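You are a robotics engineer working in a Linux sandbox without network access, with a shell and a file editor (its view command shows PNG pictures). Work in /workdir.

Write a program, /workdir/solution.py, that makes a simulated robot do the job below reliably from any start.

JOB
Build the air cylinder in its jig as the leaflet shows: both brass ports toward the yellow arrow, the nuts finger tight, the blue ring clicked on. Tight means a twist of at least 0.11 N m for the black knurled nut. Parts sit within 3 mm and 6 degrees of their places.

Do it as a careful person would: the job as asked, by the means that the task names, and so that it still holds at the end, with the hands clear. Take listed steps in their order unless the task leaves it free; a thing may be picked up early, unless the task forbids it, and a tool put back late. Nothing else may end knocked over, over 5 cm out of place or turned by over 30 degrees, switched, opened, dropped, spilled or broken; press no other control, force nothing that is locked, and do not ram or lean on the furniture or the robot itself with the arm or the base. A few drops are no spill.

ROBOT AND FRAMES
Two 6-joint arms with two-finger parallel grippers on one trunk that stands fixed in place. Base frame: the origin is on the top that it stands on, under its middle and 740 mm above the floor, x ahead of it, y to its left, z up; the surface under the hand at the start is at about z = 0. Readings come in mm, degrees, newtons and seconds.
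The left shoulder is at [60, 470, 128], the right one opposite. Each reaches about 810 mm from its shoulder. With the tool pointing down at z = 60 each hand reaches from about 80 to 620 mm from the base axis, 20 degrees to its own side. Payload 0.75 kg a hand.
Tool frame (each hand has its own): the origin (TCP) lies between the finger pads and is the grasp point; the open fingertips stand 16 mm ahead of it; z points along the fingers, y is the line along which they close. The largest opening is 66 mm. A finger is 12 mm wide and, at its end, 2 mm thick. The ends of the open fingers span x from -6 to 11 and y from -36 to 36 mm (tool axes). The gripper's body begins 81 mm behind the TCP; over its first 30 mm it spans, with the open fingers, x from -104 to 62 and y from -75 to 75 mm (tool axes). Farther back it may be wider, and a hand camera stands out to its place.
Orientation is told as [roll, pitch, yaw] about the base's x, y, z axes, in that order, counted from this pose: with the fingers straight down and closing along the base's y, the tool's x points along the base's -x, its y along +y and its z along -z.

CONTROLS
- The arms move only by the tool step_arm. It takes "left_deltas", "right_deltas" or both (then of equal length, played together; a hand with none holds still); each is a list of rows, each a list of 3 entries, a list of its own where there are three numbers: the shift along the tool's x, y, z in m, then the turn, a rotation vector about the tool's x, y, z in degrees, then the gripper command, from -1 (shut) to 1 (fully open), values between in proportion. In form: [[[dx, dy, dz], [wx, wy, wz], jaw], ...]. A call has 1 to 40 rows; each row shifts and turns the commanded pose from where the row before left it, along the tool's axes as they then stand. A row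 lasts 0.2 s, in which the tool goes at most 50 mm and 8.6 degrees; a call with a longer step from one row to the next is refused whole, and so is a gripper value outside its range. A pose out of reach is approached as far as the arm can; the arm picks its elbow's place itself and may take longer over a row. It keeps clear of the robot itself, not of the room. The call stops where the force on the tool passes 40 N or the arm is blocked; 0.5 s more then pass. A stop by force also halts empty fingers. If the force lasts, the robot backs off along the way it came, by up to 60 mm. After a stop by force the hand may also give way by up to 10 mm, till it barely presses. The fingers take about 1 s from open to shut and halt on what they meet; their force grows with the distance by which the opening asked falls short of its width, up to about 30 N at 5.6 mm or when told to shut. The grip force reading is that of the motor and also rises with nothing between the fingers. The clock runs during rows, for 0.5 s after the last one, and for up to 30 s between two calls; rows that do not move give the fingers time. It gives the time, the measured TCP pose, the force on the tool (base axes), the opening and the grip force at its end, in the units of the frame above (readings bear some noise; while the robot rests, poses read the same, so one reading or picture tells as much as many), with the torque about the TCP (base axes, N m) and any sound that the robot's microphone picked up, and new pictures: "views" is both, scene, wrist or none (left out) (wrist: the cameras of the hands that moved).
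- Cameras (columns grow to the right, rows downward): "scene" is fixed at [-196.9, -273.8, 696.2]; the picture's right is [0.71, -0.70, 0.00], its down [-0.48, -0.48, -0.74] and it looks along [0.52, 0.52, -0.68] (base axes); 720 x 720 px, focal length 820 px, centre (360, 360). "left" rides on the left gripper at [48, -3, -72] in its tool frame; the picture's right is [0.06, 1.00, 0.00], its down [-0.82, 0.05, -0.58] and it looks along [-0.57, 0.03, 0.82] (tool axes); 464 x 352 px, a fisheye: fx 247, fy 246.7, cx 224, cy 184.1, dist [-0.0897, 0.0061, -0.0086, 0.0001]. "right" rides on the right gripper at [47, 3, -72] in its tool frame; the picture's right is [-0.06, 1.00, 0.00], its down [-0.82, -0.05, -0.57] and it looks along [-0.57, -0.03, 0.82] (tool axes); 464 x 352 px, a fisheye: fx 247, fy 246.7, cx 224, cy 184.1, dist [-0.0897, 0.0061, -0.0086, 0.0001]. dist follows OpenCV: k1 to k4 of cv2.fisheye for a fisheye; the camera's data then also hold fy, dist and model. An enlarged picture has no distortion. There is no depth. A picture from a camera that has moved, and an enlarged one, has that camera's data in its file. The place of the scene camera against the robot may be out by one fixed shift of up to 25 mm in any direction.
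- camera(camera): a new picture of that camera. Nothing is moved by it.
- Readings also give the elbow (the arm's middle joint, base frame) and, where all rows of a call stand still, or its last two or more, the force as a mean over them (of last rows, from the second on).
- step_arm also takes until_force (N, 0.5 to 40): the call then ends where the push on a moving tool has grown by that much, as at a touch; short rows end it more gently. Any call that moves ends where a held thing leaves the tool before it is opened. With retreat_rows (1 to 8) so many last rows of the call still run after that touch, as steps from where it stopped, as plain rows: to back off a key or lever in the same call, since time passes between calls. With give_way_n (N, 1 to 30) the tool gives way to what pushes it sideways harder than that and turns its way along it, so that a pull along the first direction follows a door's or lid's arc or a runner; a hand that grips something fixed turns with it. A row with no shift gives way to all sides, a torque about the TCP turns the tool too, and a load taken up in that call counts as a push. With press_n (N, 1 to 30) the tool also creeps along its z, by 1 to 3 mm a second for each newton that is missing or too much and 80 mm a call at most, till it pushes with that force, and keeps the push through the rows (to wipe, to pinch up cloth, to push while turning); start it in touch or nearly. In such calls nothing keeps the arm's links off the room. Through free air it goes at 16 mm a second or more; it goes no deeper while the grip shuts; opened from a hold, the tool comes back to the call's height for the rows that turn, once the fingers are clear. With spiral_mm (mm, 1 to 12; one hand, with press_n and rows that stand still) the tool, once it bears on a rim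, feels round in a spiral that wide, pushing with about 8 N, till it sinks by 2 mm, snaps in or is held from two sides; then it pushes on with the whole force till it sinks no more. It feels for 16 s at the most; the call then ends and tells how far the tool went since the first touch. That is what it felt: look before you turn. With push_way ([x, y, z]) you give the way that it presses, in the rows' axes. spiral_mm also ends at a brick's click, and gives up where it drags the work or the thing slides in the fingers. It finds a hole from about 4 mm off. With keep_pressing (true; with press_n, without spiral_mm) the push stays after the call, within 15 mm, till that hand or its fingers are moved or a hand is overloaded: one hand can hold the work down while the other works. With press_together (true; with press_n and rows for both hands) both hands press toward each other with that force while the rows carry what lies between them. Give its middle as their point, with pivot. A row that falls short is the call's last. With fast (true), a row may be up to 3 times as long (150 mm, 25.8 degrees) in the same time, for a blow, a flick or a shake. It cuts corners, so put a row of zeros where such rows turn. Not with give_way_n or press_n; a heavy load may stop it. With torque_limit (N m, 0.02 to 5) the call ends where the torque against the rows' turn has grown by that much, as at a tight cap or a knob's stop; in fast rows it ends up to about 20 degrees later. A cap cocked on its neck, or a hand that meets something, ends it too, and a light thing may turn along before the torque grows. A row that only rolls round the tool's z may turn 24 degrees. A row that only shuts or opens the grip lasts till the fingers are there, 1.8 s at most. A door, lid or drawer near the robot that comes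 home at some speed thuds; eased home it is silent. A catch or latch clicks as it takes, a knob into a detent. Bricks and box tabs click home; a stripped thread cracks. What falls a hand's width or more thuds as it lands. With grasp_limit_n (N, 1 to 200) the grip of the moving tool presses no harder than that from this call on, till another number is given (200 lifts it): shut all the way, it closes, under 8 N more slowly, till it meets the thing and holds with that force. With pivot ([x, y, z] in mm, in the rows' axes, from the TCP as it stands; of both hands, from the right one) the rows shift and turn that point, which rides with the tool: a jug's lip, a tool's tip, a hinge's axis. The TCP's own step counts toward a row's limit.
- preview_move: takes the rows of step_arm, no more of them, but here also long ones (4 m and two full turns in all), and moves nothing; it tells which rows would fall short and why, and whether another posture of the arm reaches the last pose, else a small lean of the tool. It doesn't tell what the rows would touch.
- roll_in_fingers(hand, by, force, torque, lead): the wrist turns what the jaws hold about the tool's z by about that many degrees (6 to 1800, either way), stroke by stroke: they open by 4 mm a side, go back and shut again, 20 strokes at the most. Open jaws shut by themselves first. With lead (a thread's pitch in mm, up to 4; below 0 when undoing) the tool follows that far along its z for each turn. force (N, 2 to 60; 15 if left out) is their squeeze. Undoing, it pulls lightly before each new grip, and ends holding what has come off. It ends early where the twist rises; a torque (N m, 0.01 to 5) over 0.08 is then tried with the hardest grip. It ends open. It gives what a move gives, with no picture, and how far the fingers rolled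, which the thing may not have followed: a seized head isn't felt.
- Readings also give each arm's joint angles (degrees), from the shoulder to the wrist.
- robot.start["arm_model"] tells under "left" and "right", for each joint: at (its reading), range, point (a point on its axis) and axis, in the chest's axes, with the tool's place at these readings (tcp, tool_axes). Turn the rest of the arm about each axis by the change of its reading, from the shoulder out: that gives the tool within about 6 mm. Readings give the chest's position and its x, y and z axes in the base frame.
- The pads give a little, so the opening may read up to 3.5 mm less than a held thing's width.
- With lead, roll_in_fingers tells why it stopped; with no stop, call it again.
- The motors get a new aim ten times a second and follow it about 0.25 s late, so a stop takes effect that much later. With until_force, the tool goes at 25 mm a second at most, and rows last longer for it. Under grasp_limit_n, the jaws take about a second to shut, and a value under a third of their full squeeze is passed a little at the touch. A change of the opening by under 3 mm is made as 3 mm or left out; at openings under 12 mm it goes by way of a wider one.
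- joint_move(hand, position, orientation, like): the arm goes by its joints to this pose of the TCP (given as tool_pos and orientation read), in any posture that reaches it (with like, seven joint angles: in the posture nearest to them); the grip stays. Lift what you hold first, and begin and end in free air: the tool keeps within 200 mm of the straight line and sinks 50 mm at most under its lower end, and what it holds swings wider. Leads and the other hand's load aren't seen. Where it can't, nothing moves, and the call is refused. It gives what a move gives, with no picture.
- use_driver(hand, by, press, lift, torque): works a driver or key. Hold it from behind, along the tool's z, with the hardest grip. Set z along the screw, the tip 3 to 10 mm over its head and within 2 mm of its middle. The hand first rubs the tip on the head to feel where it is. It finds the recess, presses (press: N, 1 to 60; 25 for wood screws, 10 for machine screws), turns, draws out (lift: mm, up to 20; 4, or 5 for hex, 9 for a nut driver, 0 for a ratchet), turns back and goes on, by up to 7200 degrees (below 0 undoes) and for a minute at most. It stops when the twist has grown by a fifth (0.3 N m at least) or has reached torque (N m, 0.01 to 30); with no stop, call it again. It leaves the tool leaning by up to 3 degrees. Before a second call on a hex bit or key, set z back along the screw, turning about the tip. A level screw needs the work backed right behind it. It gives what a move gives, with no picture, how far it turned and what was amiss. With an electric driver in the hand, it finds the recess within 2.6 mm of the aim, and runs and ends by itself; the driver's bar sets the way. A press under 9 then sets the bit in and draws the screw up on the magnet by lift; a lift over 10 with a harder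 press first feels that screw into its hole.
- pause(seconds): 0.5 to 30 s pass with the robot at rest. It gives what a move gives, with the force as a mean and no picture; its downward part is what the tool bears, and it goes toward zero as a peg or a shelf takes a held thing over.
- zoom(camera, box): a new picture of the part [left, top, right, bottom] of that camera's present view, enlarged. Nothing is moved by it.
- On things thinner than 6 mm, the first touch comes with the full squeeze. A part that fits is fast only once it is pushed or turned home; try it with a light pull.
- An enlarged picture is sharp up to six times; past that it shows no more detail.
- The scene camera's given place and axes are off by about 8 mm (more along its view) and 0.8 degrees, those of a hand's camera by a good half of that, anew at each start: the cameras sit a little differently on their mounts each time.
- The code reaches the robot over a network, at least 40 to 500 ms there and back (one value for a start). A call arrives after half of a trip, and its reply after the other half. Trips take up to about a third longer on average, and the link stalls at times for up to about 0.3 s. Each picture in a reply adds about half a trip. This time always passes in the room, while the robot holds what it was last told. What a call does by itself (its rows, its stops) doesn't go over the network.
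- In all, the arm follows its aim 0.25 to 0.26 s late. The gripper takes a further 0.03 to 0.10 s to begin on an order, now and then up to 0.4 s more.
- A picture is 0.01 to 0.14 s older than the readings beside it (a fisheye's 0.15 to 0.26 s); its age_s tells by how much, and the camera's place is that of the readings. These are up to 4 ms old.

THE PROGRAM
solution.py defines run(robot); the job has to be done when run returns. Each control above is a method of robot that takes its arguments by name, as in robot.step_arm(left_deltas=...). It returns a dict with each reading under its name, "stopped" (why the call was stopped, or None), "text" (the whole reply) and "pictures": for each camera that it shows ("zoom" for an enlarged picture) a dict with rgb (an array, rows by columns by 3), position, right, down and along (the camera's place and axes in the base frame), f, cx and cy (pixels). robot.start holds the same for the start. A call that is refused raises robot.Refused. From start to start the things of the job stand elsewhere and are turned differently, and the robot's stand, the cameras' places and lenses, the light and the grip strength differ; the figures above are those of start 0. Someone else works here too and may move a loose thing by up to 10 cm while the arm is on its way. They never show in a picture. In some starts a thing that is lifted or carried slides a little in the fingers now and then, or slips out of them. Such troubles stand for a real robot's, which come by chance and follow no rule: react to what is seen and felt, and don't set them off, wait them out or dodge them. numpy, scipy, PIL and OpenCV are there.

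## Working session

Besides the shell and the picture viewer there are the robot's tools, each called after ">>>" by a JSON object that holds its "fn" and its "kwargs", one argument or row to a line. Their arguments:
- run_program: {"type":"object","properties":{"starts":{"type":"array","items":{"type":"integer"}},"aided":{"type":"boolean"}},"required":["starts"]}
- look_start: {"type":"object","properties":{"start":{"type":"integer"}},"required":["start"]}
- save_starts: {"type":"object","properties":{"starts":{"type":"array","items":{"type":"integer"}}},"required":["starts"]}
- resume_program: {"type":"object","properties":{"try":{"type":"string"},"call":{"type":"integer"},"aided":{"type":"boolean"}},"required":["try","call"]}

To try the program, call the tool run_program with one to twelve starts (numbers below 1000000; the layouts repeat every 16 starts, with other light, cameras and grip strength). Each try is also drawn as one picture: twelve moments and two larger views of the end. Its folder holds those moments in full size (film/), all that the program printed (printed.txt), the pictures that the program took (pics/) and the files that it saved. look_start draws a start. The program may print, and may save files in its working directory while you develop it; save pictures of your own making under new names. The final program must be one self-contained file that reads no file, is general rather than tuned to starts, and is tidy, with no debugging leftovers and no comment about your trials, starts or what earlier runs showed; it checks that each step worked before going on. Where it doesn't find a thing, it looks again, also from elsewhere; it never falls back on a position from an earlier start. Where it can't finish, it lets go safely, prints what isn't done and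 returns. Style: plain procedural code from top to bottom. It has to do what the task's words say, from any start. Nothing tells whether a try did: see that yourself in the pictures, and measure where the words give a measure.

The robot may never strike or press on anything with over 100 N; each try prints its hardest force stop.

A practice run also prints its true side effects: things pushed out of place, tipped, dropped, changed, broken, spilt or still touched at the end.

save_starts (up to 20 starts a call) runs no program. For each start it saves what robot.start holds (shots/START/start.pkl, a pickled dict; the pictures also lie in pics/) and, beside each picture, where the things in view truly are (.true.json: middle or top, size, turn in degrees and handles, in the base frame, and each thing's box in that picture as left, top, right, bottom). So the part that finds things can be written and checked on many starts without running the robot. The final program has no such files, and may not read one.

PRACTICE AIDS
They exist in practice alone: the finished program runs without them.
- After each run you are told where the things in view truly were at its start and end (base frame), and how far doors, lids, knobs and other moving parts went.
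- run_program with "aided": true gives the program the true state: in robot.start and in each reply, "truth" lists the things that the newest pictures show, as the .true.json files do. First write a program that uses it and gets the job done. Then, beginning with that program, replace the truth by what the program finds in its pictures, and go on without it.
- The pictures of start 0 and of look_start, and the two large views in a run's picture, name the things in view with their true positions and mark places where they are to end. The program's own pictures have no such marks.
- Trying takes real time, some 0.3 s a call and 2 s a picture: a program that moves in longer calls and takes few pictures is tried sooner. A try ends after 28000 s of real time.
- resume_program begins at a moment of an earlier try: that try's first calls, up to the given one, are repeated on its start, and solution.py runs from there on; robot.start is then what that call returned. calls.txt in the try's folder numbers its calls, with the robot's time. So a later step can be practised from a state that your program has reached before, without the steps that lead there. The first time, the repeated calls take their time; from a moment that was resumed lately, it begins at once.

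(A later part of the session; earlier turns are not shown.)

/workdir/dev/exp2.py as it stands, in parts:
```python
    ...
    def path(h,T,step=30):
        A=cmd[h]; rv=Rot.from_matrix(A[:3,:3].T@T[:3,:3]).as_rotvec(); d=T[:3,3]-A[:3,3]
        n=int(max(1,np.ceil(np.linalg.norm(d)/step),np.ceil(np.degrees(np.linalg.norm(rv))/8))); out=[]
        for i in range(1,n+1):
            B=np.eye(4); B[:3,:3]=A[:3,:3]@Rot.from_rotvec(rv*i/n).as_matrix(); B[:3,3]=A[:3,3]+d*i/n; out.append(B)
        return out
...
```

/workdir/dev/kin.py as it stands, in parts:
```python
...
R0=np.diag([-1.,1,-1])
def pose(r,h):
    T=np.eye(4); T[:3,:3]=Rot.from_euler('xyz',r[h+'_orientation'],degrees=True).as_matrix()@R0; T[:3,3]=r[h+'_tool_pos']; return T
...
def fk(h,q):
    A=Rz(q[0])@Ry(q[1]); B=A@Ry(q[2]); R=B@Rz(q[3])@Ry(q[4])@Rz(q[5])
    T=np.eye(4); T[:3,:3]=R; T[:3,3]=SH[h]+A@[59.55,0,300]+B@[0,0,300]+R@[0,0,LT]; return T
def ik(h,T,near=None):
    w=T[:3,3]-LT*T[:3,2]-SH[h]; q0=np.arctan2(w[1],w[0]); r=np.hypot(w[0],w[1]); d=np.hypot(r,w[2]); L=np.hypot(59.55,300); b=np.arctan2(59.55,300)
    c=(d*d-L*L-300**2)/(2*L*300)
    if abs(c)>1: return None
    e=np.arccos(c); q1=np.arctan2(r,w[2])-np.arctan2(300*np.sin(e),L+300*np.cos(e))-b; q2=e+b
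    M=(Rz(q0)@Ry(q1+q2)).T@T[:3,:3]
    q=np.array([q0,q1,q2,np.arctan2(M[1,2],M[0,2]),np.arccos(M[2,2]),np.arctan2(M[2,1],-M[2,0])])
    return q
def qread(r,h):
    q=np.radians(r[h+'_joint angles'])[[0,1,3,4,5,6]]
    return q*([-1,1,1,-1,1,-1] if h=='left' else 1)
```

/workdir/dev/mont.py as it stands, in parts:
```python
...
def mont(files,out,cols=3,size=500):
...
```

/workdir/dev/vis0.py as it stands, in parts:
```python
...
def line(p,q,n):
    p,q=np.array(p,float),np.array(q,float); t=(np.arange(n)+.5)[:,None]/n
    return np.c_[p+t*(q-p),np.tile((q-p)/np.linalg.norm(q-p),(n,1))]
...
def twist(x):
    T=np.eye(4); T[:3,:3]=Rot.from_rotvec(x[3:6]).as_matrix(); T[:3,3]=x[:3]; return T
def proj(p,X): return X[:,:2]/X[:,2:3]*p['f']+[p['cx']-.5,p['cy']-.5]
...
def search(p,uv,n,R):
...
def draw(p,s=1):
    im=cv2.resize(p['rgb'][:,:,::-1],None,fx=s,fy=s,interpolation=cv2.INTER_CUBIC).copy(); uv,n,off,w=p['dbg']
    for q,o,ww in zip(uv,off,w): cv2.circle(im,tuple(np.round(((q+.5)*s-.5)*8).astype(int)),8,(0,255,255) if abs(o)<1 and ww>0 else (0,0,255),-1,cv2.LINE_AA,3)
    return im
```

```bash
cd /workdir
cat > dev/fing.py <<'EOF'
import sys; sys.path.insert(0,'dev')
from vis0 import *; from kin import *; from mont import mont
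import pickle
from scipy.optimize import least_squares
np.set_printoptions(suppress=True,linewidth=190)
res=pickle.load(open('dev/out/armerr2.pkl','rb'))
def mount(h):
    out=[np.linalg.inv(pose(r,h))@Cr for s,hh,r,Cr,M,W in res if hh==h]
    T=np.eye(4); T[:3,:3]=Rot.from_matrix([o[:3,:3] for o in out]).mean().as_matrix(); T[:3,3]=[47.5,-3 if h=='left' else 3,-72]; return T
for h in('left','right'): print(h,Rot.from_matrix(mount(h)[:3,:3]).as_rotvec(degrees=True),mount(h)[:3,:3].T.round(4))
cams=[(1,'left',[2.6,3.5]),(1,'right',[1.0,2.0]),(9,'left',[-3.2,2.3]),(9,'right',[2.4,-.4]),(3,'left',None),(3,'right',None)]
items=[]
for k,(s,h,_) in enumerate(cams):
    for l in pickle.load(open(f'runs/005_start{s}/log.pkl','rb'))['log']:
        if l['tag']=='finger' and l['hand']==h: items.append((k,l['pic'],l['read'][h+'_finger_gap']))
T0=[mount(h) for s,h,_ in cams]
def E(g,gap):
    xa,xb,y0,xb2,yb2,xa2,ya2,th=g; out=[]
    for s in(1,-1):
        P=lambda x,y,z:[x,s*(gap/2+y0+y),z]
        out+=[line(P(xa,0,16),P(xb,0,16),8),line(P(xb,0,16),P(xb2,yb2,-14),20),line(P(xa,th,16),P(xa2,ya2,-4),20),line(P(xa,0,16),P(xa,th,16),2)]
    return np.vstack(out)
def UV(x,k,p,gap):
    M=np.linalg.inv(twist(np.r_[x[8+6*k:11+6*k],0,0,0])@T0[k]@twist(np.r_[0,0,0,np.radians(x[11+6*k:14+6*k])])); e=E(x[:8],gap); f=lambda X:proj(p,X@M[:3,:3].T+M[:3,3])
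    uv=f(e[:,:3]); t=f(e[:,:3]+.01*e[:,3:])-uv; t/=np.linalg.norm(t,axis=1)[:,None]; return uv,np.c_[t[:,1],-t[:,0]]
x=np.r_[6,-6,0,-10,0,14,14,1.5,np.zeros(36)]
for k,c in enumerate(cams):
    if c[2]: x[8+6*k:10+6*k]=c[2]
def dark_search(p,uv,n,R):
    m=cv2.GaussianBlur(p['rgb'].max(2).astype(np.float32),(0,0),.7); q=dict(L=np.dstack([np.clip(m,40,90)/40]*2)); return search(q,uv,n,R)
for R in(60,50,40,30,20,15,10,6,4,3,2):
    obs=[]
    for k,p,gap in items:
        uv,n=UV(x,k,p,gap); off,w=(dark_search if R>3 else search)(p,uv,n,R); w*=(uv>0).all(1)&(uv<463).all(1); obs.append((uv+off[:,None]*n,w/(1+(off/(.5*R))**2))); p['dbg']=(uv,n,off,w)
    def f(x):
        out=[]
        for (k,p,gap),(q,w) in zip(items,obs):
            uv,n=UV(x,k,p,gap); out.append(((q-uv)*n).sum(1)*np.sqrt(w)/R)
        for k,c in enumerate(cams):
            out+=[(x[8+6*k:10+6*k]-c[2])/.3 if c[2] else x[8+6*k:10+6*k]/3,[x[10+6*k]/3],x[11+6*k:14+6*k]/.3]
        out.append([x[4]/.5,(x[7]-1.5)/1,x[2]/1])
        return np.concatenate(out)
    x=least_squares(f,x,max_nfev=8).x
print(x[:8].round(2)); print(x[8:].reshape(-1,6).round(2)); print([(gap,round(np.mean((abs(p['dbg'][2])<1)&(p['dbg'][3]>0)),2)) for k,p,gap in items])
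mont([draw(p) for k,p,gap in items[:3]+items[9:12]],'dev/out/a.png',3,464)
EOF
python3 dev/fing.py
```

```text
left [-28.09153391 -26.4259963   83.62996796] [[ 0.0599  0.9982 -0.0004]
 [-0.8168  0.0488 -0.5749]
 [-0.5739  0.0347  0.8182]]
right [-26.89996649 -28.53652116  90.18659301] [[-0.0594  0.9982 -0.0001]
 [-0.8165 -0.0487 -0.5754]
 [-0.5743 -0.0341  0.8179]]
[  9.57  -0.44  -0.09 -10.76   2.86  13.3   10.99   1.62]
[[ 2.46  3.47 -0.04 -0.12  0.16 -0.37]
 [ 1.06  2.23 -6.06  0.11 -0.15 -0.1 ]
 [-3.16  2.2   1.9   0.15 -0.41  0.27]
 [ 2.42 -0.17 -0.41 -0.12 -0.04  0.3 ]
 [ 2.19  3.92  5.42 -0.22  0.11  0.18]
 [ 0.42 -0.03 -3.91  0.18  0.04  0.46]]
[(65.9, np.float64(0.97)), (33.1, np.float64(0.98)), (10.1, np.float64(0.98)), (65.9, np.float64(0.98)), (33.1, np.float64(1.0)), (10.1, np.float64(0.99)), (66.1, np.float64(0.97)), (32.9, np.float64(1.0)), (10.1, np.float64(0.96)), (66.1, np.float64(1.0)), (32.9, np.float64(1.0)), (10.1, np.float64(0.95)), (65.9, np.float64(0.98)), (33.0, np.float64(1.0)), (9.9, np.float64(0.79)), (65.9, np.float64(1.0)), (33.0, np.float64(0.96)), (9.9, np.float64(0.85))]
```

View /workdir/dev/out/a.png

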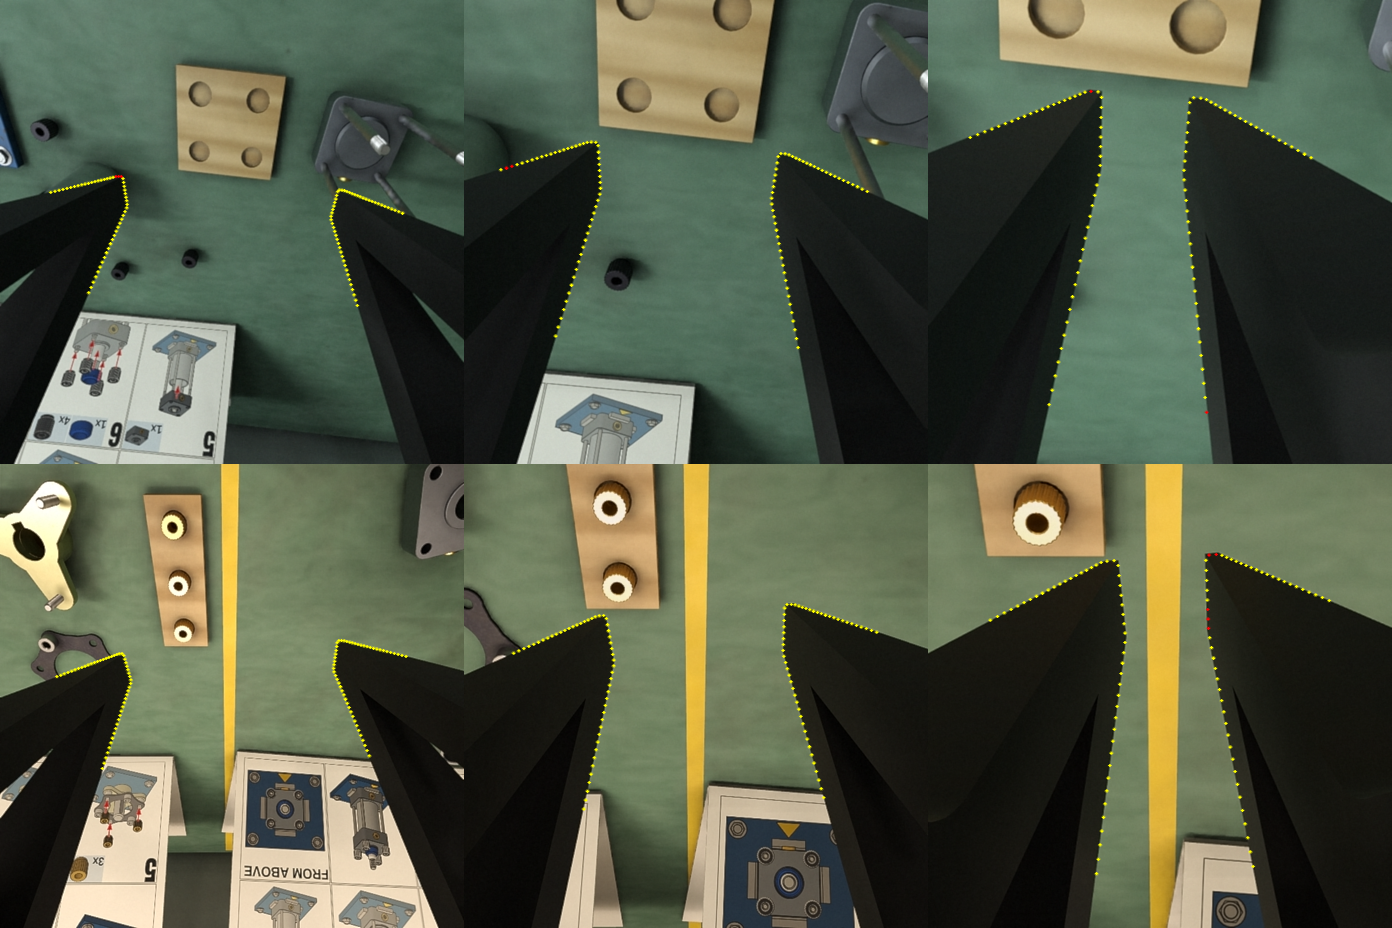

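```bash
cd /workdir
cat dev/kin.py > solution.py; cat >> solution.py <<'EOF'
import pickle
def mk(p,rpy=(0,0,0)):
    T=np.eye(4); T[:3,:3]=Rot.from_euler('xyz',rpy,degrees=True).as_matrix()@R0; T[:3,3]=p; return T
def diff(A,B): return np.r_[A[:3,3]-B[:3,3],Rot.from_matrix(A[:3,:3]@B[:3,:3].T).as_rotvec()]
def jac(h,q): T=fk(h,q); return np.array([diff(fk(h,q+e*1e-5),T)/1e-5 for e in np.eye(6)]).T
def qest(r,h):
    q=qread(r,h); w=1/np.r_[[.12]*3,[np.radians(.045)]*3]; s=np.radians(.04)
    return q+np.linalg.lstsq(np.vstack([jac(h,q)*w[:,None],np.eye(6)/s]),np.r_[diff(pose(r,h),fk(h,q))*w,np.zeros(6)],rcond=None)[0]
BAND=np.radians([.27,.7,.6,.32,.27,.27])
def run(robot):
    H=('left','right'); cmd={h:pose(robot.start,h) for h in H}; qm={}; OUT=[]
    def play(paths):
        n=max(len(p) for p in paths.values()); kw={}
        for h,P in paths.items():
            rows=[]
            for q in P+[P[-1]]*(n-len(P)):
                T=fk(h,q); D=np.linalg.inv(cmd[h])@T; cmd[h]=T
                rows.append([list(D[:3,3]/1000),list(Rot.from_matrix(D[:3,:3]).as_rotvec(degrees=True)),1])
            kw[h+'_deltas']=rows
        r=robot.step_arm(**kw)
        for h in H: qm[h]=qest(r,h)
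        if r['stopped']: print(r['stopped'])
    def lin(a,b,n): return [a+(b-a)*k/n for k in range(1,n+1)]
    rng=np.random.default_rng(int(robot.start['left_tool_pos'][0]))
    home={'left':np.array([280,100,200.]),'right':np.array([300,-130,200.])}
    play({h:lin(ik(h,cmd[h]),ik(h,mk(home[h])),25) for h in H})
    pats={'d1':[1.6,-1.4,1.2,-1,.8,-.6,.4,0],'d2':[1.3,1.3,-1.1,-1.1,.9,.9,-.7,-.7,.5,.5,0],'d3':[2.6,-2.4,2.1,-1.8,1.5,-1.2,.9,-.6,.3,0],'d4':[1.2,-1.2,1.2,-1.2,1,-1,.6,0]}
    for trial in range(20):
        kind=['A','d1','d2','d3','d4'][trial%5]
        tq={h:ik(h,mk(home[h]+rng.uniform(-25,25,3),(0,0,rng.uniform(-20,20)))) for h in H}
        for it in range(6):
            P={}
            for h in H:
                c=ik(h,cmd[h]); e=tq[h]-qm[h]
                if it==0: 
                    P[h]=lin(c,tq[h],6); side={} if h=='left' else side; side[h]=np.sign(e); c=tq[h]
                    if kind!='A': P[h]+=[c+a*BAND for a in pats[kind]]
                elif kind=='A':
                    e=e*(np.abs(e)>np.radians(.05)); flip=(np.sign(e)!=side[h])&(e!=0)
                    P[h]=lin(c,c+e+flip*np.sign(e)*BAND*1.5,2); side[h]=np.where(e!=0,np.sign(e),side[h])
                else: P[h]=[c+e*(1 if it==1 else .7)+a*BAND for a in pats[kind]]
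            play(P)
            for h in H: OUT.append((kind,trial,it,h,qm[h]-tq[h],diff(fk(h,qm[h]),fk(h,tq[h])),ik(h,cmd[h])-qm[h]))
    pickle.dump(OUT,open('log.pkl','wb'))
EOF
cp solution.py dev/exp3.py
cat > dev/an3.py <<'EOF'
import pickle,glob,numpy as np,sys
np.set_printoptions(suppress=True,linewidth=190)
O=sum([pickle.load(open(f,'rb')) for f in glob.glob(f'runs/{sys.argv[1]}_*/log.pkl')],[])
for k in sorted(set(o[0] for o in O)):
    print(k,'lateral median/90% per iteration',[ (np.percentile([np.hypot(*o[5][:2]) for o in O if o[0]==k and o[2]==it],[50,90]).round(1).tolist()) for it in range(6)])
    L=[o for o in O if o[0]==k and o[2]>=2]
    print('    joint rms',np.degrees(np.sqrt(np.mean([o[4]**2 for o in L],0))).round(2),'z',np.std([o[5][2] for o in L]).round(1),'P(<.5)',np.mean([np.hypot(*o[5][:2])<.5 for o in L]).round(2))
EOF
```

```text
(no output)
```

>>> {"fn": "run_program", "kwargs": {
  "starts": [4,8]
}}

```text
start 4: the program ran to its end; ended at 300 s after 121 calls; force stops 0; side effects: none; picture: runs/006_start4/film.png
truly, at the start (base frame, mm): tie-rod end cap middle [239.0, 139.0, 60.0], turned -2.0 degrees; cylinder barrel middle [101.0, 36.0, 32.0], turned 33.0 degrees; piston middle [92.0, 228.0, 62.0], turned -56.0 degrees; front cap middle [314.0, -144.0, 16.0], turned 33.0 degrees; black knurled nut middle [338.0, 288.0, 8.0], turned -171.0 degrees; black knurled nut middle [374.0, 287.0, 8.0], turned -6.0 degrees; black knurled nut middle [356.0, 231.0, 8.0], turned -52.0 degrees; black knurled nut middle [321.0, 328.0, 8.0], turned 63.0 degrees; blue wiper ring middle [148.0, -84.0, 5.0], turned -143.0 degrees; leaflet middle [537.0, -525.0, 133.0], turned -90.0 degrees; bushed flex ring middle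 [318.0, -395.0, 7.0], turned -65.0 degrees; studded hub middle [207.0, -383.0, 25.0], turned -76.0 degrees; brass knurled nut middle [268.0, -285.0, 14.0], turned 90.0 degrees; brass knurled nut middle [228.0, -285.0, 14.0], turned 90.0 degrees; nut block middle [228.0, -285.0, 5.0], turned -90.0 degrees; brass knurled nut middle [188.0, -285.0, 14.0], turned 90.0 degrees
truly, at the end (base frame, mm): tie-rod end cap middle [239.0, 139.0, 60.0], turned -2.0 degrees; cylinder barrel middle [101.0, 36.0, 32.0], turned 33.0 degrees; piston middle [92.0, 228.0, 62.0], turned -56.0 degrees; front cap middle [314.0, -144.0, 16.0], turned 33.0 degrees; black knurled nut middle [338.0, 288.0, 8.0], turned -171.0 degrees; black knurled nut middle [374.0, 287.0, 8.0], turned -6.0 degrees; black knurled nut middle [356.0, 231.0, 8.0], turned -52.0 degrees; black knurled nut middle [321.0, 328.0, 8.0], turned 63.0 degrees; blue wiper ring middle [148.0, -84.0, 5.0], turned -143.0 degrees; brass knurled nut middle [268.0, -285.0, 14.0], turned 90.0 degrees; brass knurled nut middle [228.0, -285.0, 14.0], turned 90.0 degrees; nut block middle [228.0, -285.0, 5.0], turned -90.0 degrees; brass knurled nut middle [188.0, -285.0, 14.0], turned 90.0 degrees; leaflet middle [527.0, 117.0, 133.0], turned -92.0 degrees; nut block middle [203.0, 280.0, 5.0], turned -90.0 degrees; bushed flex ring middle [318.0, -395.0, 7.0], turned -65.0 degrees

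start 8: the program ran to its end; ended at 348 s after 121 calls; force stops 0; side effects: none; picture: runs/006_start8/film.png
truly, at the start (base frame, mm): tie-rod end cap middle [223.0, 182.0, 60.0], turned -42.0 degrees; cylinder barrel middle [394.0, 17.0, 32.0], turned 160.0 degrees; piston middle [492.0, 306.0, 62.0], turned -76.0 degrees; front cap middle [302.0, -106.0, 16.0], turned 64.0 degrees; black knurled nut middle [254.0, 443.0, 8.0], turned -31.0 degrees; black knurled nut middle [140.0, 1.0, 8.0], turned -159.0 degrees; black knurled nut middle [143.0, 320.0, 8.0], turned 11.0 degrees; black knurled nut middle [355.0, 348.0, 8.0], turned -70.0 degrees; blue wiper ring middle [173.0, -121.0, 5.0], turned 55.0 degrees; bushed flex ring middle [368.0, -395.0, 7.0], turned -65.0 degrees; leaflet middle [587.0, -525.0, 133.0], turned -90.0 degrees; studded hub middle [257.0, -383.0, 25.0], turned -76.0 degrees; brass knurled nut middle [318.0, -285.0, 14.0], turned 90.0 degrees; brass knurled nut middle [278.0, -285.0, 14.0], turned 90.0 degrees; nut block middle [278.0, -285.0, 5.0], turned -90.0 degrees; brass knurled nut middle [238.0, -285.0, 14.0], turned 90.0 degrees
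truly, at the end (base frame, mm): tie-rod end cap middle [223.0, 182.0, 60.0], turned -42.0 degrees; cylinder barrel middle [394.0, 17.0, 32.0], turned 160.0 degrees; piston middle [492.0, 306.0, 62.0], turned -76.0 degrees; front cap middle [302.0, -106.0, 16.0], turned 64.0 degrees; black knurled nut middle [254.0, 443.0, 8.0], turned -31.0 degrees; black knurled nut middle [140.0, 1.0, 8.0], turned -159.0 degrees; black knurled nut middle [143.0, 320.0, 8.0], turned 11.0 degrees; black knurled nut middle [355.0, 348.0, 8.0], turned -70.0 degrees; blue wiper ring middle [173.0, -121.0, 5.0], turned 55.0 degrees; nut block middle [253.0, 280.0, 5.0], turned -90.0 degrees; brass knurled nut middle [318.0, -285.0, 14.0], turned 90.0 degrees; brass knurled nut middle [278.0, -285.0, 14.0], turned 90.0 degrees; nut block middle [278.0, -285.0, 5.0], turned -90.0 degrees; brass knurled nut middle [238.0, -285.0, 14.0], turned 90.0 degrees; leaflet middle [588.0, -60.0, 133.0], turned -99.0 degrees; studded hub middle [257.0, -383.0, 25.0], turned -76.0 degrees
```

```bash
cd /workdir; python3 dev/an3.py 006
```

```text
A lateral median/90% per iteration [[2.9, 4.5], [0.9, 2.2], [1.1, 1.6], [1.5, 2.2], [1.4, 1.8], [1.1, 2.0]]
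    joint rms [0.09 0.14 0.22 0.25 0.3  0.14] z 1.0 P(<.5) 0.03
d1 lateral median/90% per iteration [[1.2, 1.5], [1.3, 1.9], [0.8, 1.7], [1.0, 1.3], [1.0, 1.7], [0.9, 1.6]]
    joint rms [0.08 0.14 0.17 0.1  0.17 0.1 ] z 1.1 P(<.5) 0.2
d2 lateral median/90% per iteration [[1.0, 2.0], [1.0, 1.8], [0.9, 1.9], [1.2, 1.5], [0.7, 1.6], [0.7, 2.2]]
    joint rms [0.09 0.17 0.25 0.1  0.16 0.16] z 1.4 P(<.5) 0.23
d3 lateral median/90% per iteration [[1.9, 2.6], [1.1, 2.4], [1.1, 2.0], [1.3, 1.7], [0.9, 2.1], [0.9, 1.7]]
    joint rms [0.11 0.19 0.22 0.08 0.17 0.14] z 1.1 P(<.5) 0.11
d4 lateral median/90% per iteration [[1.4, 2.8], [0.9, 2.0], [0.9, 1.5], [0.9, 1.7], [0.8, 1.1], [1.0, 1.4]]
    joint rms [0.07 0.13 0.2  0.11 0.17 0.1 ] z 1.1 P(<.5) 0.19
```

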